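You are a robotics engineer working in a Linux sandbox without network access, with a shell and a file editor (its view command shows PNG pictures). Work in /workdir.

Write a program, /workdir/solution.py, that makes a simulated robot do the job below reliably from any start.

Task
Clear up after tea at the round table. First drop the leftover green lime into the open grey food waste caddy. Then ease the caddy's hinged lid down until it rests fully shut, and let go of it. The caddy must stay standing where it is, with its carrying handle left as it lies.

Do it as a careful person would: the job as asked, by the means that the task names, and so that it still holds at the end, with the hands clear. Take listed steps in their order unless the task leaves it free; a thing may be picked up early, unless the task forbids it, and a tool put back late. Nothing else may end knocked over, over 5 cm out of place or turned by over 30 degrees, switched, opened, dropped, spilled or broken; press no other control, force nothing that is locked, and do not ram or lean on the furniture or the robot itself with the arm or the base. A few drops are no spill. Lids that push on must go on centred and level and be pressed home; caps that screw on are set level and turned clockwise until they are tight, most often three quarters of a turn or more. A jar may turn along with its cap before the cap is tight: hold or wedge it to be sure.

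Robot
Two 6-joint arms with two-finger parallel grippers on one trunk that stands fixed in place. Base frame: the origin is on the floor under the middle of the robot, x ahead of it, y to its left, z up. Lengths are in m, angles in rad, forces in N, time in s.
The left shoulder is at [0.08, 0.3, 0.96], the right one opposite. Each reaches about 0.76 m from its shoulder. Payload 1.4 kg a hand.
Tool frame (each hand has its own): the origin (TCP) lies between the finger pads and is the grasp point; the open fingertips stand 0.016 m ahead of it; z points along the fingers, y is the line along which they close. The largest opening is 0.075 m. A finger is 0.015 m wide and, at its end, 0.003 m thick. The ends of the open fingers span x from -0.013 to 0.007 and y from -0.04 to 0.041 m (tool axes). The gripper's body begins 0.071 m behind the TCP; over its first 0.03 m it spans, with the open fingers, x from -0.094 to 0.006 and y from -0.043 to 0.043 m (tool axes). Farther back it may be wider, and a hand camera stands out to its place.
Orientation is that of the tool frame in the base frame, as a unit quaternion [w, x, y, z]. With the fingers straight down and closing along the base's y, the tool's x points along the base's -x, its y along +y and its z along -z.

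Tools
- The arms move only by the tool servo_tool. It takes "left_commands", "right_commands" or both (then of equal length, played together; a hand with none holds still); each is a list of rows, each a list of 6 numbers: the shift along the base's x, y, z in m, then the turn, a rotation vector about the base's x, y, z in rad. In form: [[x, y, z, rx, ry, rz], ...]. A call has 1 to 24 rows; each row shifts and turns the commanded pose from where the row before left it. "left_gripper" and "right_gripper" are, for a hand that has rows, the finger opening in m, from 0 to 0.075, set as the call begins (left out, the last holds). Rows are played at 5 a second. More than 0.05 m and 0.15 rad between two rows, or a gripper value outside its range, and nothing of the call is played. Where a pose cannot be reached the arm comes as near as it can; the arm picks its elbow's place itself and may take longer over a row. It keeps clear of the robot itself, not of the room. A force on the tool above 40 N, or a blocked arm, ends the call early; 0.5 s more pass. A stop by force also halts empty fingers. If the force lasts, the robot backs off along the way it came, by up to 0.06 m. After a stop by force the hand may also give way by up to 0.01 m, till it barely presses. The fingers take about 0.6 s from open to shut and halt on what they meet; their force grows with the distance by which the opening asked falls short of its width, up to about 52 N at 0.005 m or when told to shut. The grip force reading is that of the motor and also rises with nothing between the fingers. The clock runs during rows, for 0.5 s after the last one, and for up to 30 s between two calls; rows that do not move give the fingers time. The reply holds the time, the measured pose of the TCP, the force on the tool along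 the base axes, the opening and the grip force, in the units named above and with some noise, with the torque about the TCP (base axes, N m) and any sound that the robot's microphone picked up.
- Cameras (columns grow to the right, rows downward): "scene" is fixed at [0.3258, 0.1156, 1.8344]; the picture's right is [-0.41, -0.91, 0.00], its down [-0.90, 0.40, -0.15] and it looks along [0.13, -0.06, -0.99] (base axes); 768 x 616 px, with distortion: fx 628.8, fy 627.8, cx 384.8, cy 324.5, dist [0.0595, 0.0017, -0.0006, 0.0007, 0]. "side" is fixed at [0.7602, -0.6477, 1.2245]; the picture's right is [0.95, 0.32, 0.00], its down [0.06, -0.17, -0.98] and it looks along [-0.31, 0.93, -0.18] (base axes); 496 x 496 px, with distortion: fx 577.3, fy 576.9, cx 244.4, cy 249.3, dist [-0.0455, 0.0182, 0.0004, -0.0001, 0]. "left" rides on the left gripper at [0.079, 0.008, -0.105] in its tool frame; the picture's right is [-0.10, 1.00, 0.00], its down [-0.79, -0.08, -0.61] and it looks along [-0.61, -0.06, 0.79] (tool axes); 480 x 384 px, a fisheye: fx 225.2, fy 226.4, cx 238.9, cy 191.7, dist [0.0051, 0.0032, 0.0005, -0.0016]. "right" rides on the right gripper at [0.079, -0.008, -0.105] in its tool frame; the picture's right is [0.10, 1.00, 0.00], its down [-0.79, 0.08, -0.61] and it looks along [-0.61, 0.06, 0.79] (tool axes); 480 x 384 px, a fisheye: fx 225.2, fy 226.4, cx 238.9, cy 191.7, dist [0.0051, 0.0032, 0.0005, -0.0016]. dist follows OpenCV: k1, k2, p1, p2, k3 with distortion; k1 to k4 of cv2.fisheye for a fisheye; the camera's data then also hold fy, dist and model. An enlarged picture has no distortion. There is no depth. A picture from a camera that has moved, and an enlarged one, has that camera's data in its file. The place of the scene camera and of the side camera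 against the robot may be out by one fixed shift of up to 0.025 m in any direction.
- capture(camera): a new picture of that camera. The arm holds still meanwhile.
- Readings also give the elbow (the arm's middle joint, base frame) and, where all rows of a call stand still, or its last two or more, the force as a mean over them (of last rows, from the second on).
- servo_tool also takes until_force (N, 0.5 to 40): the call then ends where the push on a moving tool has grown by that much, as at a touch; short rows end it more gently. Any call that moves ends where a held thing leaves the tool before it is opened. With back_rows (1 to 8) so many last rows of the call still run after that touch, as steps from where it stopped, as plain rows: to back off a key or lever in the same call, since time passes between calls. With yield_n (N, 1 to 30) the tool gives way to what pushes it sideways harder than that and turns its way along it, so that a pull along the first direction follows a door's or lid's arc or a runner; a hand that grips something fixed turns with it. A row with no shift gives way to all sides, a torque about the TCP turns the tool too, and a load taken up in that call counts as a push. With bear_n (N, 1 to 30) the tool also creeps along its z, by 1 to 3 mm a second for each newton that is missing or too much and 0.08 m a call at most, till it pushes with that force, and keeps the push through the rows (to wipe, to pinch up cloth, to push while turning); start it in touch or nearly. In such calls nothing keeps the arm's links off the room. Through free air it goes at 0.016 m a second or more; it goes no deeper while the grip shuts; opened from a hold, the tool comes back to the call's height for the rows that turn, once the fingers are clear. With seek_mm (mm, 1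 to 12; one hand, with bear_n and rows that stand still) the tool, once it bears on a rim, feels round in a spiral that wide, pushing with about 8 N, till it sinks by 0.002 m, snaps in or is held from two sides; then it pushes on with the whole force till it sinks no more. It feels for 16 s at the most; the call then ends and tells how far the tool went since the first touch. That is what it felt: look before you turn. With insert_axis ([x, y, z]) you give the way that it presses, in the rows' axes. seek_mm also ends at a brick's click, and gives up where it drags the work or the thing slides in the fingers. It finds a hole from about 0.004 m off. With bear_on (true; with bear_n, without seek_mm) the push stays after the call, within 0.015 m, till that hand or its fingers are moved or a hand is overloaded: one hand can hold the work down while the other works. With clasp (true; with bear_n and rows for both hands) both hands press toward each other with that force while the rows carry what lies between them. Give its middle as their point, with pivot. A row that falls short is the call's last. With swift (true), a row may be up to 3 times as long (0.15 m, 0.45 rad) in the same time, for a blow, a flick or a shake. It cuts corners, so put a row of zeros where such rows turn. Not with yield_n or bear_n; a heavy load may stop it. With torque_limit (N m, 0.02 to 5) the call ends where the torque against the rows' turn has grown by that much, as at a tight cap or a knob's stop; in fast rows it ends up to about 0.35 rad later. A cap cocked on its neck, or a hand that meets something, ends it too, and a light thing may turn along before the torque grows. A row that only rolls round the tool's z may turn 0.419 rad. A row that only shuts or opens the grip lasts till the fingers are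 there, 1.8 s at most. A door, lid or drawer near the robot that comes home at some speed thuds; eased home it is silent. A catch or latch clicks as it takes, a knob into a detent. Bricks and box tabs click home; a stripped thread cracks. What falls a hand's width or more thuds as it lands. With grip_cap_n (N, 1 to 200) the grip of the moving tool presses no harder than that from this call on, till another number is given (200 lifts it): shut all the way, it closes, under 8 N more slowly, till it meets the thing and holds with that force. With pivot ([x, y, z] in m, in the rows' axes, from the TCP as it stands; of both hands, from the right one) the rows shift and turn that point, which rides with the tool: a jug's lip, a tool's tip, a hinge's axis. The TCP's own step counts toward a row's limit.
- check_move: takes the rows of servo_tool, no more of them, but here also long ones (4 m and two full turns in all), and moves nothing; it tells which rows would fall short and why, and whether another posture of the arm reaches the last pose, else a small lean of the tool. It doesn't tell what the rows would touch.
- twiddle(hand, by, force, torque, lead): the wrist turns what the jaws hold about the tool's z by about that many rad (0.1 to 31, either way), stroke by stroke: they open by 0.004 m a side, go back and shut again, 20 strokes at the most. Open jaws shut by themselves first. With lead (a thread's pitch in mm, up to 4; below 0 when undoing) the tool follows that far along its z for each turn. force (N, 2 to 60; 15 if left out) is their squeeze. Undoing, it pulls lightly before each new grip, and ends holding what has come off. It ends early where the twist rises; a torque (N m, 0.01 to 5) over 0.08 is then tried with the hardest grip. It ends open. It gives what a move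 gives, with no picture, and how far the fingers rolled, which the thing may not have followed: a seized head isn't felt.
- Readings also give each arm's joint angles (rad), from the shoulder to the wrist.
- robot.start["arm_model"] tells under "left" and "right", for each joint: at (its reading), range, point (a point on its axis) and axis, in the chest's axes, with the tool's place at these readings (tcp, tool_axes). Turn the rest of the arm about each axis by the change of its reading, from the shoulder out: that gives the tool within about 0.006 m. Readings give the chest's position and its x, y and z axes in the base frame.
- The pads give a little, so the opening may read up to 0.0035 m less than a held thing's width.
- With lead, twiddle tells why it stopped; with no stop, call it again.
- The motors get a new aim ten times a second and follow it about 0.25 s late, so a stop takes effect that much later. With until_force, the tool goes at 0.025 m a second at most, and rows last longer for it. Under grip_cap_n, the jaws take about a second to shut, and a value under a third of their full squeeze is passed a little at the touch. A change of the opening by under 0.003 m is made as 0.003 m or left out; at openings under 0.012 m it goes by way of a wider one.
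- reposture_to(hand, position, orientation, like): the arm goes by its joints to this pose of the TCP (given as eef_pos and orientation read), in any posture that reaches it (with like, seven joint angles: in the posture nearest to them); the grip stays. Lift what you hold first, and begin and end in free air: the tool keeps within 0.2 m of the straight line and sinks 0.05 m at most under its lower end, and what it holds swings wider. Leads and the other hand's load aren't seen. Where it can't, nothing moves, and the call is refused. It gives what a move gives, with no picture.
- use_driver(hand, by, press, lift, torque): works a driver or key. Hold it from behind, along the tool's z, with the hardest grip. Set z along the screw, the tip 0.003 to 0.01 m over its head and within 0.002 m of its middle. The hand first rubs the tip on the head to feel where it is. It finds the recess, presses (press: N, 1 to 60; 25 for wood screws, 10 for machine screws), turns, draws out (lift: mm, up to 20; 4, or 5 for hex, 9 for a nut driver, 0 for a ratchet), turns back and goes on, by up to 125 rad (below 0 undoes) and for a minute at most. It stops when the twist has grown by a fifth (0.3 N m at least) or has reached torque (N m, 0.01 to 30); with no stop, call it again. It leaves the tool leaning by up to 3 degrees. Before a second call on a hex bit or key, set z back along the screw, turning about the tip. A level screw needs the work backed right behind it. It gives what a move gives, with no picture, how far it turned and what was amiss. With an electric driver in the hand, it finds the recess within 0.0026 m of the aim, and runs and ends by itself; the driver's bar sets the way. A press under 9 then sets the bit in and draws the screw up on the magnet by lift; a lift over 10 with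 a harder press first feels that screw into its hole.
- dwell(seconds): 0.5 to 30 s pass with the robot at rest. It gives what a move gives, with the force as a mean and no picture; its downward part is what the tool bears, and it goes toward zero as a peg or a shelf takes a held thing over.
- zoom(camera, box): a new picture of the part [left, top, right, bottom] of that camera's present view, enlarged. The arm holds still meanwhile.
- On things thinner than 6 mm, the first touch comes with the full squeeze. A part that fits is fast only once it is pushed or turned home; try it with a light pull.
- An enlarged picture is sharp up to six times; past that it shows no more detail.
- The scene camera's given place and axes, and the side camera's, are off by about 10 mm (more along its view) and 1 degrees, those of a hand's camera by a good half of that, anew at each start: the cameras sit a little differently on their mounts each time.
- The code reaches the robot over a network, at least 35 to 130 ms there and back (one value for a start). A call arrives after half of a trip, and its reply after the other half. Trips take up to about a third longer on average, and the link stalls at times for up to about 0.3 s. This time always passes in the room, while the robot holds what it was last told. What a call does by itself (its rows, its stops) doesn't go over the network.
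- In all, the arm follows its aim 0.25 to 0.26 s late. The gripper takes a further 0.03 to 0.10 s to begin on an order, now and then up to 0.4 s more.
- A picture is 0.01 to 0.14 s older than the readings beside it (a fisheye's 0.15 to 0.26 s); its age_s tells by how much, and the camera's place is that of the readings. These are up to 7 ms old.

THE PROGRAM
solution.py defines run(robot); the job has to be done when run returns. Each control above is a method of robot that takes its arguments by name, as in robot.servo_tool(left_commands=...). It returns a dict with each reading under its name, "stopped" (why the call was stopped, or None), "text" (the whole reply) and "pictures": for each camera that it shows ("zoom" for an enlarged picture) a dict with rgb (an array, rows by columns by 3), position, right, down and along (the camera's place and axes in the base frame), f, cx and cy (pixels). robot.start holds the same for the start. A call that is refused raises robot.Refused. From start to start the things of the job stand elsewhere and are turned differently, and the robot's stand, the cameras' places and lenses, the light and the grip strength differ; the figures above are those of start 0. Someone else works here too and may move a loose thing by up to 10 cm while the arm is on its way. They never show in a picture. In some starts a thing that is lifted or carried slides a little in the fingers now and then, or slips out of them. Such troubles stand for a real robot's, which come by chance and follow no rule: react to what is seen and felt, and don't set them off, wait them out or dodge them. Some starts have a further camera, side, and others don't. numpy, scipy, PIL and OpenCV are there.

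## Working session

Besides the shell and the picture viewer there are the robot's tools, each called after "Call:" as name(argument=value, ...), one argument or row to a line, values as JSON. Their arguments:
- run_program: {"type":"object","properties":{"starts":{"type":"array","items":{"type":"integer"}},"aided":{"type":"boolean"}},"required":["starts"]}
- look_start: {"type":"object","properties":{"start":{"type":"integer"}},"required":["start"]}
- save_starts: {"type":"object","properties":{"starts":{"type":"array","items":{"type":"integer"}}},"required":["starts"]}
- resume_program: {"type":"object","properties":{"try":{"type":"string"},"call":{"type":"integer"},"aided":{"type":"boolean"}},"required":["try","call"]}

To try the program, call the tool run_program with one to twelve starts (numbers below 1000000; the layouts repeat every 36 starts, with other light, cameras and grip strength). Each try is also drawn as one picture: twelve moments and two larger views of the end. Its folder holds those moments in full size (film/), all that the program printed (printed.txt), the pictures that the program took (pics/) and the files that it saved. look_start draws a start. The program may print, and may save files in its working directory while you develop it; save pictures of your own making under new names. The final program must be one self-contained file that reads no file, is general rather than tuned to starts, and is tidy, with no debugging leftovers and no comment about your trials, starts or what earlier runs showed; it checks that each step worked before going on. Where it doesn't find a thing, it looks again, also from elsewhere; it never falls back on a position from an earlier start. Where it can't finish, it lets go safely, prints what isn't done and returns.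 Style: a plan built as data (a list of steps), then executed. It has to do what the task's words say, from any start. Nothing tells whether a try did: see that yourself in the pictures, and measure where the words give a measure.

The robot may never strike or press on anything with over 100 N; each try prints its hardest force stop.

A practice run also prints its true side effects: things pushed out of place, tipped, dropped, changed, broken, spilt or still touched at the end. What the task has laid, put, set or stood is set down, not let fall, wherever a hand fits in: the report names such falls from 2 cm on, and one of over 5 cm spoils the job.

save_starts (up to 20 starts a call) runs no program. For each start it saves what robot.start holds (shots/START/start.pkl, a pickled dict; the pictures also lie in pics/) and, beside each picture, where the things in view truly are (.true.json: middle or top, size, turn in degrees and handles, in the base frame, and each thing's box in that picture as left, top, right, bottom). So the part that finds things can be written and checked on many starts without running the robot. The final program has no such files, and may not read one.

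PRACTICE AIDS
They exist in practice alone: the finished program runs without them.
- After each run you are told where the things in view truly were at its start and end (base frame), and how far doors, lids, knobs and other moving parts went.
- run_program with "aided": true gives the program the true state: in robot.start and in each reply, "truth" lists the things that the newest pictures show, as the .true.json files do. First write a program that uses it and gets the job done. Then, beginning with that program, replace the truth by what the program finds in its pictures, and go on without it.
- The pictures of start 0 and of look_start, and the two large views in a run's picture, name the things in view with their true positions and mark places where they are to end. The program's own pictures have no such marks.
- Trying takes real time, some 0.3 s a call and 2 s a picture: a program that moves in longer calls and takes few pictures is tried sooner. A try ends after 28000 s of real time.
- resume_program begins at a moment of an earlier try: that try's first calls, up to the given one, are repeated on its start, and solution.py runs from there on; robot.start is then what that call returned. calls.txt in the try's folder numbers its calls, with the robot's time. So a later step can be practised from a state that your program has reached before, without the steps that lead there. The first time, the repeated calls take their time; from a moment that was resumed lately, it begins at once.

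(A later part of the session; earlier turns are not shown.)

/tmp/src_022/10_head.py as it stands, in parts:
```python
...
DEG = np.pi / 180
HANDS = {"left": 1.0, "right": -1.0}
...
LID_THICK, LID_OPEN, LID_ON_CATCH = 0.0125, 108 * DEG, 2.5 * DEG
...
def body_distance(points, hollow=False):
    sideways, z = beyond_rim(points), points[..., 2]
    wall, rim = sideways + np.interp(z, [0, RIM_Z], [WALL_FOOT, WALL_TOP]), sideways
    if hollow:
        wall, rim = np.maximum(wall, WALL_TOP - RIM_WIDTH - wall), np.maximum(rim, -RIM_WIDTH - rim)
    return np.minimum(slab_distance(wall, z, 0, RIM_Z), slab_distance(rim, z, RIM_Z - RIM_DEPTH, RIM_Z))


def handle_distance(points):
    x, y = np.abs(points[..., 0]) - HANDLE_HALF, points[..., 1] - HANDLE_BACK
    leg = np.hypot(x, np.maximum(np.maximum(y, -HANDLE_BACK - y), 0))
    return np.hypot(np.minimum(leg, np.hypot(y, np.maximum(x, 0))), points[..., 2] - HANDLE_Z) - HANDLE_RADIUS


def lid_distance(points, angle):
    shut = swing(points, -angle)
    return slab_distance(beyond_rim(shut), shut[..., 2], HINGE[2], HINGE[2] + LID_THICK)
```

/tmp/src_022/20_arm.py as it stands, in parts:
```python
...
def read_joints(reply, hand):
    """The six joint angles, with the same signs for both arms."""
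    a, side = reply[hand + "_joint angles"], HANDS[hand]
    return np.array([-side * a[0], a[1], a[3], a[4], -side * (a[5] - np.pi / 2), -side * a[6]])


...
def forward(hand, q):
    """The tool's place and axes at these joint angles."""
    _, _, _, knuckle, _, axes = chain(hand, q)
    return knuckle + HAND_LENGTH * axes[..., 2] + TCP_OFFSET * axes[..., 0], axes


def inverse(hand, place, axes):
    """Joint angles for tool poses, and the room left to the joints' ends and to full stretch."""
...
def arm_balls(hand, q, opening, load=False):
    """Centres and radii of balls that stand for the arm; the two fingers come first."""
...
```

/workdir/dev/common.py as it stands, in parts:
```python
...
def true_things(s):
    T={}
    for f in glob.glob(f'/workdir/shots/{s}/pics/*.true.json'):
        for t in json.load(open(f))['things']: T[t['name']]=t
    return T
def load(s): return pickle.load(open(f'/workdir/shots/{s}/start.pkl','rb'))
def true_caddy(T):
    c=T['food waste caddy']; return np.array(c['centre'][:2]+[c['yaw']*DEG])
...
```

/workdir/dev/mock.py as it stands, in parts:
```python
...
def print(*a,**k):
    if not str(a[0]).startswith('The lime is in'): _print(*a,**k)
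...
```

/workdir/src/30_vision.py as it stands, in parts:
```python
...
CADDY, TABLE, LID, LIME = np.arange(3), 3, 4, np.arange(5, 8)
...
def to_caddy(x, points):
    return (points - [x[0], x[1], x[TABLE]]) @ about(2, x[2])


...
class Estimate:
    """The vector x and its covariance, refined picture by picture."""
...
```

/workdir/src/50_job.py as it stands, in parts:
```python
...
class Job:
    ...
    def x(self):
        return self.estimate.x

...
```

```bash
cd /workdir; grep -v "err\|plan \|fit " runs/026_start101/log.txt | sed -n '/step ease_lid/,/step press_lid/p' | cut -c1-170 | head -50; echo; grep -v "err\|plan \|fit " runs/026_start73/log.txt | sed -n '/step draw_lime_near/,$p' | cut -c1-170 | grep -v "scene [lr] \|left [lr] \|right [lr] " | head -70
```

```text
## step ease_lid
36 t50.7 rows16 d[-59. -39.  18.] l [ 0.543 -0.047  1.09 ] op 0.0316 Fz 2.3 lid 87.2 [0.543, -0.175, 0.819] [0.519, -0.183, 0.748]   
37 t54.5 rows16 d[-52. -38. -18.] l [ 0.491 -0.085  1.072] op 0.0316 Fz 1.1 lid 56.5 [0.543, -0.175, 0.819] [0.519, -0.183, 0.748]   
39 t55.6 left l [ 0.491 -0.085  1.072] op 0.0316 Fz -0.1 lid 56.4 [0.543, -0.175, 0.819] [0.519, -0.183, 0.748]   
## Could not ease the lid down: injected.
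40 t61.3 rows23 d[111.  77.   2.] l [ 0.599 -0.009  1.087] op 0.0316 Fz -1.1 lid 108.0 [0.543, -0.175, 0.819] [0.519, -0.183, 0.748]   
41 t63.3 rows7 d[-26.  42.  24.] l [0.577 0.033 1.097] op 0.0316 Fz 1.5 lid 108.0 [0.543, -0.175, 0.819] [0.519, -0.183, 0.748]   
## step take_lid
42 t63.3 scene l [0.577 0.033 1.097] op 0.0316 Fz 1.5 lid 108.0 [0.543, -0.175, 0.819] [0.519, -0.183, 0.748]   
43 t66.7 rows4 d[-12.  33.  12.] l [0.567 0.066 1.111] op 0.0316 Fz 0.6 lid 108.0 [0.543, -0.175, 0.819] [0.519, -0.183, 0.748]   
44 t68.3 rows4 d[0. 0. 0.] l [0.566 0.066 1.11 ] op 0.0746 Fz -2.0 lid 108.0 [0.543, -0.175, 0.819] [0.519, -0.183, 0.748]   
45 t68.3 scene l [0.566 0.066 1.11 ] op 0.0746 Fz -2.0 lid 108.0 [0.543, -0.175, 0.819] [0.519, -0.183, 0.748]   
47 t70.1 left l [0.566 0.066 1.11 ] op 0.0746 Fz -1.0 lid 108.0 [0.543, -0.175, 0.819] [0.519, -0.183, 0.748]   
48 t72.9 rows6 d[ 23. -37. -18.] l [0.585 0.034 1.102] op 0.0746 Fz -0.3 lid 108.0 [0.543, -0.175, 0.819] [0.519, -0.183, 0.748]   
49 t74.1 rows3 d[ -4.  -2. -10.] l [0.584 0.032 1.095] op 0.0746 Fz 2.1 lid 108.0 [0.543, -0.175, 0.819] [0.519, -0.183, 0.748]   
51 t75.2 left l [0.584 0.032 1.095] op 0.0746 Fz 1.8 lid 108.0 [0.543, -0.175, 0.819] [0.519, -0.183, 0.748]   
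52 t78.1 rows6 d[ 18. -37. -12.] l [ 0.601 -0.005  1.082] op 0.0746 Fz -3.4 lid 108.0 [0.543, -0.175, 0.819] [0.519, -0.183, 0.748]   
53 t81.1 rows4 d[0. 0. 0.] l [ 0.6   -0.005  1.082] op 0.0316 Fz -2.4 lid 108.0 [0.543, -0.175, 0.819] [0.519, -0.183, 0.748]   
## step ease_lid
54 t84.7 rows15 d[-55. -42.  18.] l [ 0.547 -0.049  1.088] op 0.0316 Fz 1.4 lid 87.3 [0.543, -0.175, 0.819] [0.519, -0.183, 0.748]   
55 t88.3 rows15 d[-52. -39. -17.] l [ 0.494 -0.088  1.069] op 0.0317 Fz 1.8 lid 56.0 [0.543, -0.175, 0.819] [0.519, -0.183, 0.748]   
57 t89.4 left l [ 0.494 -0.088  1.069] op 0.0317 Fz 1.5 lid 55.9 [0.543, -0.175, 0.819] [0.519, -0.183, 0.748]   
58 t93.3 rows14 d[-51. -39. -64.] l [ 0.442 -0.126  1.018] op 0.0317 Fz 1.3 lid 26.9 [0.543, -0.175, 0.819] [0.519, -0.183, 0.748]   
60 t94.4 left l [ 0.442 -0.126  1.017] op 0.0317 Fz 1.6 lid 26.8 [0.543, -0.175, 0.819] [0.519, -0.183, 0.748]   
61 t97.9 rows12 d[-16.  -9. -44.] l [ 0.427 -0.135  0.976] op 0.0316 Fz 2.0 lid 14.9 [0.543, -0.175, 0.819] [0.519, -0.183, 0.748]   
63 t99.0 left l [ 0.427 -0.135  0.976] op 0.0316 Fz 1.7 lid 14.9 [0.543, -0.175, 0.819] [0.519, -0.183, 0.748]   
64 t103.2 rows13 d[ -6.  -2. -23.] l [ 0.425 -0.136  0.968] op 0.0318 Fz 4.4 lid 14.8 [0.543, -0.175, 0.819] [0.519, -0.183, 0.748]   
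65 t105.0 rows6 d[ -3.  -1. -16.] l [ 0.424 -0.138  0.967] op 0.0319 Fz 3.7 lid 14.5 [0.543, -0.175, 0.819] [0.519, -0.184, 0.748]   
66 t106.9 rows6 d[ -2.  -1. -13.] l [ 0.423 -0.139  0.964] op 0.0322 Fz 5.1 lid 13.9 [0.543, -0.176, 0.819] [0.519, -0.184, 0.748]   
67 t108.5 rows5 d[  0.   2. -10.] l [ 0.423 -0.14   0.962] op 0.0322 Fz 6.0 lid 13.3 [0.543, -0.176, 0.819] [0.519, -0.184, 0.748]   
68 t111.1 rows10 d[-43.  26.  22.] l [ 0.373 -0.113  0.927] op 0.0316 Fz -3.2 lid 10.5 [0.543, -0.167, 0.819] [0.513, -0.171, 0.748]   
69 t113.3 rows8 d[ 8. -3. 40.] l [ 0.378 -0.113  0.959] op 0.0316 Fz -1.1 lid 10.5 [0.543, -0.167, 0.819] [0.514, -0.172, 0.748]   
70 t113.3 scene l [ 0.378 -0.113  0.959] op 0.0316 Fz -1.1 lid 10.5 [0.543, -0.167, 0.819] [0.514, -0.172, 0.748]   
## step press_lid

## step draw_lime_near
## step pick_up_lime
11 t10.0 rows9 d[  47. -221.  -57.] l [0.449 0.081 0.834] op 0.0751 Fz 1.2 lid 108.0 [0.565, -0.146, 0.819] [0.472, 0.072, 0.744]   
   lime scene False [0.476 0.073 0.749] [(0.012, 0.45)]
   lime left True [0.463 0.074 0.748] [(0.046, 0.49), (0.12, 0.85)]
16 t14.2 rows7 d[  6. -14. -35.] l [0.451 0.07  0.797] op 0.0751 Fz 1.5 lid 108.0 [0.565, -0.146, 0.819] [0.472, 0.072, 0.744]   
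17 t15.3 rows3 d[-5. -1. -4.] l [0.451 0.068 0.796] op 0.0751 Fz 1.2 lid 108.0 [0.565, -0.146, 0.819] [0.472, 0.072, 0.744]   
   lime scene False [0.463 0.074 0.748] []
   lime left True [0.46  0.076 0.748] [(0.047, 0.49), (0.142, 0.75)]
21 t19.1 rows8 d[ 14.  -3. -38.] l [0.459 0.066 0.756] op 0.0751 Fz 1.8 lid 108.0 [0.565, -0.146, 0.819] [0.472, 0.072, 0.744]   
22 t22.5 rows7 d[0. 0. 0.] l [0.461 0.065 0.756] op 0.0459 Fz 1.6 lid 108.0 [0.565, -0.146, 0.819] [0.471, 0.07, 0.744]   
23 t24.6 rows7 d[-35.  13.  83.] l [0.425 0.079 0.83 ] op 0.0459 Fz -2.7 lid 108.0 [0.565, -0.146, 0.819] [0.436, 0.086, 0.817]   
## step drop_lime
24 t26.2 rows3 d[ 68. -31.  61.] l [0.489 0.049 0.888] op 0.0459 Fz -1.0 lid 108.0 [0.565, -0.146, 0.819] [0.502, 0.054, 0.874]   
25 t27.4 rows2 d[0. 0. 0.] l [0.489 0.049 0.888] op 0.058 Fz -1.3 lid 108.0 [0.565, -0.146, 0.819] [0.733, 0.05, 0.746] thud  
26 t31.1 rows3 d[0. 0. 0.] l [0.492 0.048 0.891] op 0.0 Fz -1.4 lid 108.0 [0.565, -0.146, 0.819] [0.731, 0.048, 0.745]   
27 t33.7 rows10 d[  53. -202.   68.] l [ 0.546 -0.147  0.967] op 0.0 Fz 0.2 lid 108.0 [0.565, -0.146, 0.819] [0.731, 0.048, 0.745]   
## Could not drop the lime into the caddy: the lime has slipped out.
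## step survey_table
   lime scene True [0.729 0.055 0.748] [(0.022, 0.9)]
## step draw_lime_near
31 t40.0 rows17 d[ 106.  219. -144.] l [0.657 0.066 0.83 ] op 0.0 Fz 2.4 lid 108.0 [0.565, -0.146, 0.819] [0.731, 0.048, 0.745]   
32 t41.8 rows4 d[0. 0. 0.] l [0.657 0.066 0.83 ] op 0.0643 Fz 2.2 lid 108.0 [0.565, -0.146, 0.819] [0.731, 0.048, 0.745]   
   lime scene True [0.729 0.055 0.748] [(0.021, 0.86)]
   lime left True [0.729 0.055 0.748] [(0.028, 0.54), (0.114, 0.85)]
   lime left True [0.729 0.06  0.748] [(0.028, 0.54), (0.114, 0.85)]
37 t45.8 rows6 d[ 33.  -9. -26.] l [0.687 0.055 0.802] op 0.0643 Fz 2.7 lid 108.0 [0.565, -0.146, 0.819] [0.731, 0.048, 0.745]   
   lime scene False [0.73  0.06  0.748] [(0.021, 0.5)]
   lime left True [0.73  0.064 0.748] [(0.141, 0.86)]
41 t49.8 rows9 d[ 29.  -9. -16.] l [0.716 0.045 0.788] op 0.0643 Fz 2.7 lid 108.0 [0.565, -0.146, 0.819] [0.732, 0.047, 0.745]   
42 t51.7 rows7 d[  2.   0. -20.] l [0.721 0.043 0.782] op 0.0643 Fz 4.6 lid 108.0 [0.565, -0.146, 0.819] [0.733, 0.047, 0.745]   
43 t53.8 rows7 d[0. 0. 0.] l [0.723 0.044 0.783] op 0.0301 Fz -0.6 lid 108.0 [0.565, -0.146, 0.819] [0.754, 0.038, 0.745]  stopped in row 2 (left hand): the held thing le
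44 t55.5 rows4 d[0. 0. 0.] l [0.726 0.042 0.789] op 0.0749 Fz 0.0 lid 108.0 [0.565, -0.146, 0.819] [0.755, 0.039, 0.745]   
## Could not bring the lime within reach: the fingers missed the lime.
45 t57.5 rows7 d[-40.  15.  35.] l [0.681 0.06  0.804] op 0.0751 Fz -2.4 lid 108.0 [0.565, -0.146, 0.819] [0.755, 0.039, 0.745]   
## step survey_table
   lime scene True [0.751 0.049 0.748] [(0.021, 0.91)]
## step draw_lime_near
49 t60.9 rows5 d[-1. 15. 20.] l [0.681 0.072 0.826] op 0.0751 Fz -1.3 lid 108.0 [0.565, -0.146, 0.819] [0.755, 0.039, 0.745]   
50 t62.6 rows4 d[0. 0. 0.] l [0.68  0.072 0.826] op 0.0641 Fz -1.9 lid 108.0 [0.565, -0.146, 0.819] [0.755, 0.039, 0.745]   
   lime scene True [0.751 0.049 0.748] [(0.022, 0.92)]
   lime left True [0.753 0.05  0.748] [(0.045, 0.44), (0.038, 0.69), (0.031, 0.55), (0.115, 0.86)]
   lime left True [0.752 0.054 0.748] [(0.045, 0.44), (0.038, 0.69), (0.031, 0.55), (0.115, 0.86)]
55 t66.6 rows6 d[ 35. -15. -31.] l [0.718 0.06  0.813] op 0.0641 Fz 1.7 lid 108.0 [0.565, -0.146, 0.819] [0.755, 0.039, 0.745]   
56 t68.0 rows3 d[-2. -2. -8.] l [0.716 0.059 0.807] op 0.0641 Fz 0.7 lid 108.0 [0.565, -0.146, 0.819] [0.755, 0.039, 0.745]   
   lime scene True [0.752 0.049 0.748] [(0.02, 0.6)]
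   lime left True [0.75  0.051 0.748] [(0.018, 0.78), (0.03, 0.56), (0.138, 0.88)]
   lime left True [0.748 0.054 0.748] [(0.018, 0.78), (0.03, 0.56), (0.138, 0.88)]
60 t72.0 rows9 d[ 21. -17. -17.] l [0.736 0.041 0.787] op 0.0641 Fz 2.2 lid 108.0 [0.565, -0.146, 0.819] [0.755, 0.039, 0.745]   
61 t73.8 rows6 d[  4.   1. -15.] l [0.744 0.039 0.784] op 0.0639 Fz 3.9 lid 108.0 [0.565, -0.146, 0.819] [0.755, 0.039, 0.745]   
62 t76.5 rows7 d[0. 0. 0.] l [0.747 0.041 0.785] op 0.0166 Fz 2.5 lid 108.0 [0.565, -0.146, 0.819] [0.775, 0.025, 0.745]  stopped in row 1 (left hand): the held thing lef
63 t78.3 rows4 d[0. 0. 0.] l [0.748 0.039 0.79 ] op 0.0745 Fz 0.7 lid 108.0 [0.565, -0.146, 0.819] [0.776, 0.025, 0.745]   
## Could not bring the lime within reach: the fingers missed the lime.
64 t80.2 rows7 d[-35.  23.  35.] l [0.709 0.065 0.803] op 0.0747 Fz -2.4 lid 108.0 [0.565, -0.146, 0.819] [0.776, 0.025, 0.745]   
## step survey_table
   lime scene True [0.769 0.039 0.748] [(0.021, 0.89)]
## step draw_lime_near
68 t83.2 rows3 d[-6.  4. 24.] l [0.704 0.068 0.834] op 0.0747 Fz -2.3 lid 108.0 [0.565, -0.146, 0.819] [0.776, 0.025, 0.745]   
69 t84.8 rows4 d[0. 0. 0.] l [0.703 0.068 0.832] op 0.0637 Fz -2.7 lid 108.0 [0.565, -0.146, 0.819] [0.776, 0.025, 0.745]   
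   lime scene True [0.769 0.039 0.748] [(0.021, 0.89)]
   lime left True [0.771 0.04  0.748] [(0.048, 0.4), (0.057, 0.74), (0.028, 0.41), (0.112, 0.86)]
   lime left True [0.771 0.04  0.748] [(0.048, 0.4), (0.057, 0.74), (0.028, 0.41), (0.112, 0.86)]
74 t89.1 rows7 d[ 34. -21. -36.] l [0.741 0.048 0.815] op 0.0637 Fz 3.7 lid 108.0 [0.565, -0.146, 0.819] [0.776, 0.025, 0.745]   
75 t90.3 rows3 d[ -6.   2. -14.] l [0.733 0.051 0.794] op 0.0637 Fz 2.4 lid 108.0 [0.565, -0.146, 0.819] [0.776, 0.025, 0.745]   
76 t91.5 rows3 d[ 8. -2. 22.] l [0.737 0.049 0.804] op 0.0637 Fz 0.0 lid 108.0 [0.565, -0.146, 0.819] [0.776, 0.025, 0.745]   
   lime scene True [0.771 0.037 0.748] [(0.021, 0.67)]
   lime left True [0.771 0.037 0.748] [(0.035, 0.78), (0.137, 0.86)]
   lime left True [0.77  0.039 0.748] [(0.035, 0.78), (0.137, 0.86)]
## Could not bring the lime within reach: the lime lies out of reach.
80 t95.1 rows7 d[-33.  26.  32.] l [0.705 0.072 0.833] op 0.0637 Fz -3.9 lid 108.0 [0.565, -0.146, 0.819] [0.776, 0.025, 0.745]   
```

```bash
cd /workdir; sed -n '/^41 t63/,$p' runs/026_start101/log.txt | cut -c1-175 | sed 's/\[0.519.*//' | head -75; ls runs/026_start101 runs/026_start101/film runs/026_start101/pics | tr '\n' ' '
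```

```text
41 t63.3 rows7 d[-26.  42.  24.] l [0.577 0.033 1.097] op 0.0316 Fz 1.5 lid 108.0 [0.543, -0.175, 0.819] 
      err [-0.  -0.  -6.8] [-0.   0.2  0.7 -0.1 -0.1 -0.1]
## step take_lid
42 t63.3 scene l [0.577 0.033 1.097] op 0.0316 Fz 1.5 lid 108.0 [0.543, -0.175, 0.819] 
   fit scene caddy True match 0.67 n 260 lid 108.3 
   plan left 0.98 [-0.294  0.228  0.129  0.03   0.05   0.049  0.063  0.052 -0.007]
   plan right 0.26 [-0.886  0.119  0.525 -0.313 -0.466 -0.071  0.782  0.162  0.03 ]
43 t66.7 rows4 d[-12.  33.  12.] l [0.567 0.066 1.111] op 0.0316 Fz 0.6 lid 108.0 [0.543, -0.175, 0.819] 
      err [0.7 1.1 1.6] [ 0.3  0.1 -0.2 -0.2  0.6  0.1]
44 t68.3 rows4 d[0. 0. 0.] l [0.566 0.066 1.11 ] op 0.0746 Fz -2.0 lid 108.0 [0.543, -0.175, 0.819] 
45 t68.3 scene l [0.566 0.066 1.11 ] op 0.0746 Fz -2.0 lid 108.0 [0.543, -0.175, 0.819] 
   fit scene caddy True match 0.68 n 260 lid 108.3 
47 t70.1 left l [0.566 0.066 1.11 ] op 0.0746 Fz -1.0 lid 108.0 [0.543, -0.175, 0.819] 
   fit left caddy False match 0.45 n 140 lid 108.3 tcp in caddy [-178.  166.  370.] shift [ 0.1 -1.5  0.4] sd [3.6 4.2 4.4]
   fit left caddy False match 0.46 n 139 lid 108.3 tcp in caddy [-178.  166.  370.] shift [ 0.6 -1.7  1.2] sd [ 7.4 11.8 14.6]
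   fit left caddy True match 0.45 n 140 lid 108.3 tcp in caddy [-178.  165.  371.] shift [ 0.1 -1.5  0.4] sd [3.1 1.2 1.8]
48 t72.9 rows6 d[ 23. -37. -18.] l [0.585 0.034 1.102] op 0.0746 Fz -0.3 lid 108.0 [0.543, -0.175, 0.819] 
      err [1.6 1.2 5.9] [ 0.1 -0.2 -0.7  0.  -0.4 -0.2]
49 t74.1 rows3 d[ -4.  -2. -10.] l [0.584 0.032 1.095] op 0.0746 Fz 2.1 lid 108.0 [0.543, -0.175, 0.819] 
      err [ 0.7 -1.  -1.2] [-0.   0.2  0.2 -0.6  0.1 -0.1]
51 t75.2 left l [0.584 0.032 1.095] op 0.0746 Fz 1.8 lid 108.0 [0.543, -0.175, 0.819] 
   fit left caddy False match 0.42 n 128 lid 108.3 tcp in caddy [-139.  160.  356.] shift [-0.8  2.  -1.4] sd [3.4 2.3 2.6]
   fit left caddy False match 0.38 n 123 lid 108.3 tcp in caddy [-139.  160.  356.] shift [-9.8 17.8  1.5] sd [ 7.2 11.9 14.9]
   fit left caddy False match 0.42 n 128 lid 108.3 tcp in caddy [-139.  160.  356.] shift [-0.8  2.  -1.4] sd [3.4 2.3 2.6]
52 t78.1 rows6 d[ 18. -37. -12.] l [ 0.601 -0.005  1.082] op 0.0746 Fz -3.4 lid 108.0 [0.543, -0.175, 0.819] 
      err [-0.4  1.4  1.8] [ 0.2 -0.2 -0.1  0.3  0.3  0.1]
53 t81.1 rows4 d[0. 0. 0.] l [ 0.6   -0.005  1.082] op 0.0316 Fz -2.4 lid 108.0 [0.543, -0.175, 0.819] 
## step ease_lid
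54 t84.7 rows15 d[-55. -42.  18.] l [ 0.547 -0.049  1.088] op 0.0316 Fz 1.4 lid 87.3 [0.543, -0.175, 0.819] 
55 t88.3 rows15 d[-52. -39. -17.] l [ 0.494 -0.088  1.069] op 0.0317 Fz 1.8 lid 56.0 [0.543, -0.175, 0.819] 
      err [-0.1 -0.2 -4.8] [ 0.2  0.3  0.3 -0.1  0.7  0.1]
57 t89.4 left l [ 0.494 -0.088  1.069] op 0.0317 Fz 1.5 lid 55.9 [0.543, -0.175, 0.819] 
   fit left caddy True match 0.70 n 161 lid 56.1 tcp in caddy [-100.   20.  326.] shift [-1.   0.9 -1. ] sd [1.1 1.1 0.8]
58 t93.3 rows14 d[-51. -39. -64.] l [ 0.442 -0.126  1.018] op 0.0317 Fz 1.3 lid 26.9 [0.543, -0.175, 0.819] 
      err [-0.8  0.4  1.3] [-0.  -0.3  0.1  0.2  0.1  0.5]
60 t94.4 left l [ 0.442 -0.126  1.017] op 0.0317 Fz 1.6 lid 26.8 [0.543, -0.175, 0.819] 
   fit left caddy True match 0.63 n 175 lid 27.3 tcp in caddy [-99. -42. 277.] shift [0.6 0.2 0.3] sd [1.4 1.1 0.8]
61 t97.9 rows12 d[-16.  -9. -44.] l [ 0.427 -0.135  0.976] op 0.0316 Fz 2.0 lid 14.9 [0.543, -0.175, 0.819] 
      err [1.1 1.4 2.4] [ 0.1  0.   0.2 -1.1 -0.2  0.5]
63 t99.0 left l [ 0.427 -0.135  0.976] op 0.0316 Fz 1.7 lid 14.9 [0.543, -0.175, 0.819] 
   fit left caddy False match 0.52 n 152 lid 15.2 tcp in caddy [-100.  -59.  236.] shift [ 1.3 -0.1  0.1] sd [2.1 2.8 2.9]
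   fit left caddy False match 0.39 n 134 lid 11.7 tcp in caddy [-100.  -59.  236.] shift [ 2.6 -0.6 -1.3] sd [ 5.5 12.4 14.5]
   fit left caddy True match 0.52 n 152 lid 15.2 tcp in caddy [-98. -59. 236.] shift [ 1.3 -0.1  0.1] sd [1.6 1.1 0.7]
64 t103.2 rows13 d[ -6.  -2. -23.] l [ 0.425 -0.136  0.968] op 0.0318 Fz 4.4 lid 14.8 [0.543, -0.175, 0.819] 
      err [ 2.8  0.3 17.1] [ 0.2 -1.  -0.5 -1.5 -0.2  0.1]
65 t105.0 rows6 d[ -3.  -1. -16.] l [ 0.424 -0.138  0.967] op 0.0319 Fz 3.7 lid 14.5 [0.543, -0.175, 0.819] 
      err [ 1.9 -0.2 11.9] [ 0.1 -0.4 -0.4 -1.8 -0.2  0.2]
66 t106.9 rows6 d[ -2.  -1. -13.] l [ 0.423 -0.139  0.964] op 0.0322 Fz 5.1 lid 13.9 [0.543, -0.176, 0.819] 
      err [ 0.2 -1.6  9.5] [-0.1 -0.2 -0.4 -1.7 -0.2  0. ]
67 t108.5 rows5 d[  0.   2. -10.] l [ 0.423 -0.14   0.962] op 0.0322 Fz 6.0 lid 13.3 [0.543, -0.176, 0.819] 
      err [ 0.6 -1.4  7.7] [-0.  -0.1 -0.4 -1.2 -0.2 -0. ]
68 t111.1 rows10 d[-43.  26.  22.] l [ 0.373 -0.113  0.927] op 0.0316 Fz -3.2 lid 10.5 [0.543, -0.167, 0.819] [0.513, -0.171, 0.748]   
      err [ -6.    1.8 -43.4] [-0.3  2.3  1.1  5.2  1.  -1.2]
69 t113.3 rows8 d[ 8. -3. 40.] l [ 0.378 -0.113  0.959] op 0.0316 Fz -1.1 lid 10.5 [0.543, -0.167, 0.819] [0.514, -0.172, 0.748]   
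      err [ 0.1  1.3 -2.9] [-0.  -0.1 -0.1  1.5 -0.4  0.1]
70 t113.3 scene l [ 0.378 -0.113  0.959] op 0.0316 Fz -1.1 lid 10.5 [0.543, -0.167, 0.819] [0.514, -0.172, 0.748]   
   fit scene caddy True match 0.54 n 129 lid 2.7 
## step press_lid
   plan left 0.63 [ 2.487 -0.063 -1.804 -0.04  -0.058]
   plan right 0.93 [ 2.861  0.009  1.702  0.001 -0.058]
71 t120.7 rows22 d[ 20. 416. -76.] l [0.398 0.301 0.888] op 0.0316 Fz -1.2 lid 10.7 [0.543, -0.167, 0.819] [0.514, -0.172, 0.748]   
      err [-1.7 -1.4  2. ] [-0.2 -0.7  0.5 -0.1 -0.  -0.5]
72 t124.9 rows4 d[0. 0. 0.] r [ 0.396 -0.3    0.883] op 0.0 Fz 0.2 lid 2.6 [0.543, -0.167, 0.819] [0.514, -0.172, 0.748]   
73 t128.8 rows15 d[107.  96. 106.] r [ 0.505 -0.207  0.993] op 0.0 Fz -1.8 lid 2.6 [0.543, -0.167, 0.819] [0.514, -0.172, 0.748]   
      err [ 1.3 -0.7  1.4] [ 0.   0.4 -1.   0.7  0.3  0.3]
75 t129.9 right r [ 0.506 -0.207  0.993] op 0.0 Fz -1.5 lid 2.6 [0.543, -0.167, 0.819] [0.514, -0.172, 0.748]   
   fit right caddy True match 0.79 n 51 lid 3.0 tcp in caddy [  4. -60. 264.] shift [ 3.5 -0.6 -2.1] sd [1.4 1.1 1.7]
76 t132.6 rows8 d[ -4.   4. -36.] r [ 0.503 -0.203  0.955] op 0.0 Fz 1.0 lid 2.6 [0.543, -0.167, 0.819] [0.514, -0.172, 0.748]   
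      err [0.1 0.9 1.4] [ 0.1 -0.2  0.1 -0.1  0.1  0.1]
77 t138.0 rows24 d[0. 0. 0.] r [ 0.501 -0.202  0.952] op 0.0 Fz -1.0 lid 2.6 [0.543, -0.167, 0.819] [0.514, -0.172, 0.748]   
78 t143.4 rows24 d[0. 0. 0.] r [ 0.501 -0.202  0.952] op 0.0 Fz 0.0 lid 2.6 [0.543, -0.167, 0.819] [0.514, -0.172, 0.748]   
79 t148.8 rows24 d[0. 0. 0.] r [ 0.501 -0.202  0.952] op 0.0 Fz -0.5 lid 2.6 [0.543, -0.167, 0.819] [0.514, -0.172, 0.748]   
80 t154.2 rows24 d[0. 0. 0.] r [ 0.502 -0.202  0.952] op 0.0 Fz 0.3 lid 2.6 [0.543, -0.167, 0.819] [0.514, -0.172, 0.748]   
81 t159.6 rows24 d[0. 0. 0.] r [ 0.501 -0.202  0.948] op 0.0 Fz -2.8 lid -0.0 [0.543, -0.167, 0.819] [0.514, -0.172, 0.748] click  
82 t161.6 rows7 d[-0. -0. 53.] r [ 0.501 -0.202  1.002] op 0.0 Fz -4.2 lid -0.0 [0.543, -0.167, 0.819] [0.514, -0.172, 0.748]   
runs/026_start101: calls.txt film film.png fit_005_scene.jpg fit_007_left.jpg fit_007_right.jpg fit_008_scene.jpg fit_014_left.jpg fit_015_scene.jpg fit_019_left.jpg fit_024_scene.jpg fit_028_scene.jpg fit_030_left.jpg fit_033_left.jpg fit_039_left.jpg fit_042_scene.jpg fit_045_scene.jpg fit_047_left.jpg fit_051_left.jpg fit_057_left.jpg fit_060_left.jpg fit_063_left.jpg fit_070_scene.jpg fit_075_right.jpg fit_084_scene.jpg log.txt pics printed.txt solution.py watchdog.txt  runs/026_start101/film: 00_0s.png 01_4s.png 02_11s.png 03_16s.png 04_28s.png 05_41s.png 06_63s.png 07_81s.png 08_99s.png 09_113s.png 10_149s.png 11_166s.png  runs/026_start101/pics: 000_left.json 000_left.png 000_right.json 000_right.png 000_scene.json 000_scene.png 000_side.json 000_side.png 002_left.json 002_left.png 004_right.json 004_right.png 005_scene.json 005_scene.png 006_scene.json 006_scene.png 007_scene.json 007_scene.png 008_scene.json 008_scene.png 009_scene.json 009_scene.png 010_scene.json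 010_scene.png 014_left.json 014_left.png 015_scene.json 015_scene.png 016_scene.json 016_scene.png 019_left.json 019_left.png 020_scene.json 020_scene.png 024_left.json 024_left.png 028_scene.json 028_scene.png 030_scene.json 030_scene.png 032_scene.json 032_scene.png 034_left.json 034_left.png 038_left.json 038_left.png 046_left.json 046_left.png 050_scene.json 050_scene.png 053_scene.json 053_scene.png 055_left.json 055_left.png 060_left.json 060_left.png 068_left.json 068_left.png 072_left.json 072_left.png 076_left.json 076_left.png 085_scene.json 085_scene.png 092_right.json 092_right.png 104_scene.json 104_scene.png 
```

View /workdir/runs/026_start101/film.png

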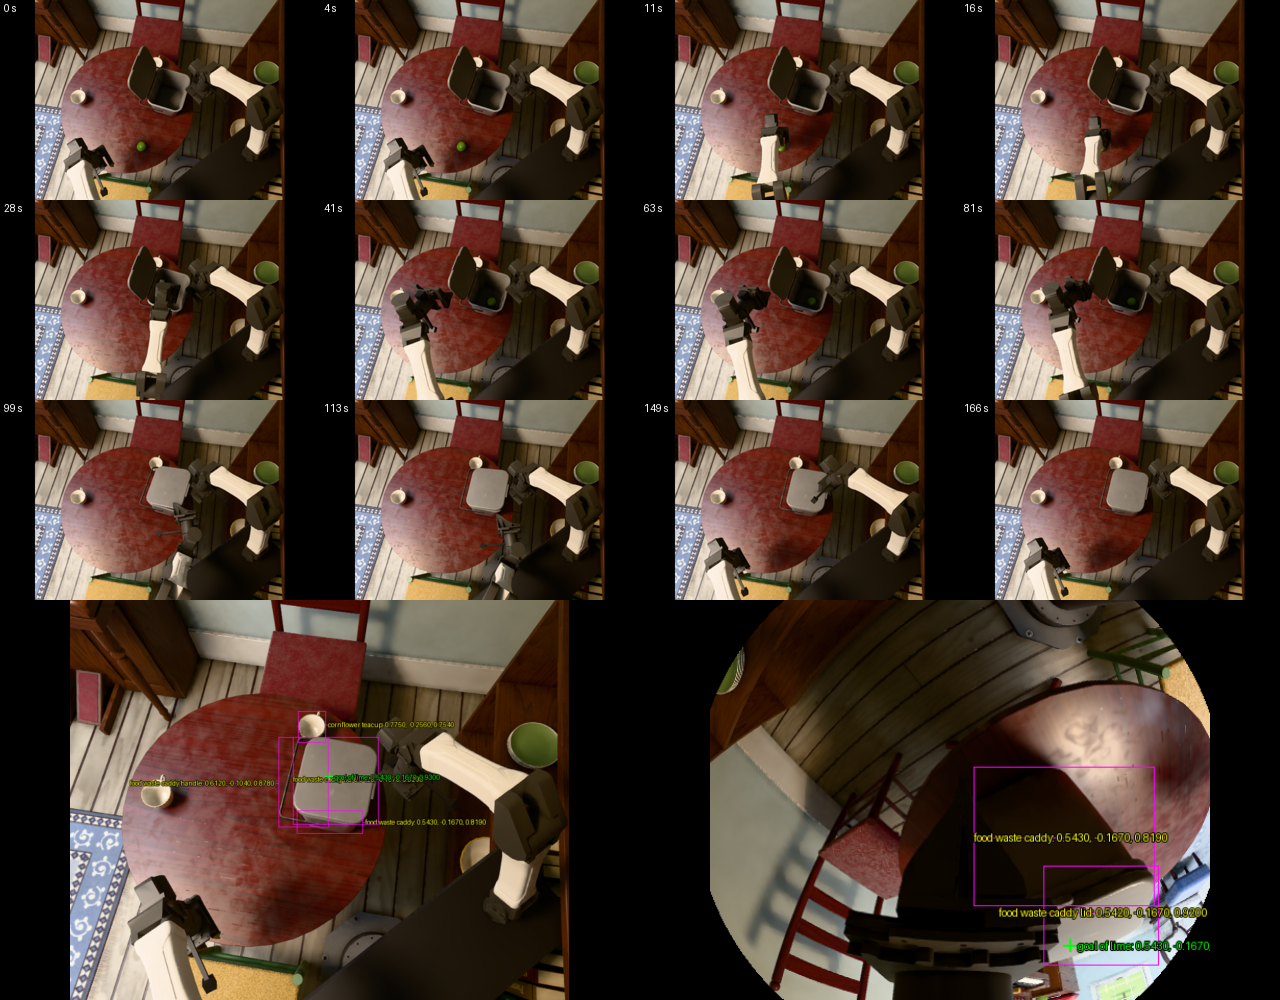

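```bash
cd /workdir; cat > dev/t_rest.py <<'EOF'
exec(open('dev/common.py').read())
rows=[]
for s in sorted(int(s) for s in os.listdir('shots')):
    d=load(s); x=Estimate().x; x[CADDY]=true_caddy(true_things(s)); row=[s]
    for shift in ([0,0,0],[-0.04,0.05,0],[-0.06,0.08,0],[-0.07,0.1,0]):
        worst=9; way=9
        for h,sd in HANDS.items():
            p,a=forward(h,read_joints(d,h)); q,room=inverse(h,p+np.outer(np.linspace(0,1,6),np.array(shift)*[1,sd,1]),a)
            c,r=arm_balls(h,q,0.075); l=to_caddy(x,c)
            worst=min(worst,min((lid_distance(l[-1],t)-r).min() for t in np.arange(0,109,4)*DEG))
            g=np.minimum(np.minimum(lid_distance(l,LID_OPEN),body_distance(l)),handle_distance(l))-r
            way=min(way,(g.min(1)-g[0].min()).min())
        row+=[worst*1000,way*1000]
    rows.append(row)
rows=np.array(rows); print(rows[np.argsort(rows[:,1])][:16].round()); print(rows.min(0)); print(q[-1]/DEG,room)
EOF
timeout 300 python dev/t_rest.py
```

```text
[[  3.   2.   0.  65.   0. 100.   0. 122.   0.]
 [111.   2.   0.  65.   0. 100.   0. 122.   0.]
 [183.   2.   0.  65.   0. 100.   0. 122.   0.]
 [ 29.   2.   0.  63.   0.  97.   0. 117.   0.]
 [ 39.   2.   0.  65.   0. 101.   0. 122.   0.]
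 [ 75.   3.   0.  66.   0. 102.   0. 124.   0.]
 [147.   4.   0.  67.   0. 103.   0. 124.   0.]
 [ 48.  13.   0.  76.   0. 111.   0. 132.   0.]
 [ 12.  14.   0.  76.   0. 111.   0. 132.   0.]
 [ 16.  15.   0.  80.   0. 118.   0. 143.   0.]
 [ 37.  16.   0.  82.   0. 118.   0. 140.   0.]
 [  1.  16.   0.  82.   0. 118.   0. 141.   0.]
 [ 26.  23.   0.  74.   0. 108.   0. 132.   0.]
 [ 53.  25.   0.  86.   0. 120.   0. 140.   0.]
 [ 17.  26.   0.  87.   0. 121.   0. 141.   0.]
 [  8.  29.   0.  81.   0. 115.   0. 137.   0.]]
[  0.      1.626   0.     63.422   0.     96.983   0.    116.743   0.   ]
[-17.687  15.463 108.968  55.348  -0.36  -18.088] [0.494 0.517 0.535 0.55  0.561 0.57 ]
```

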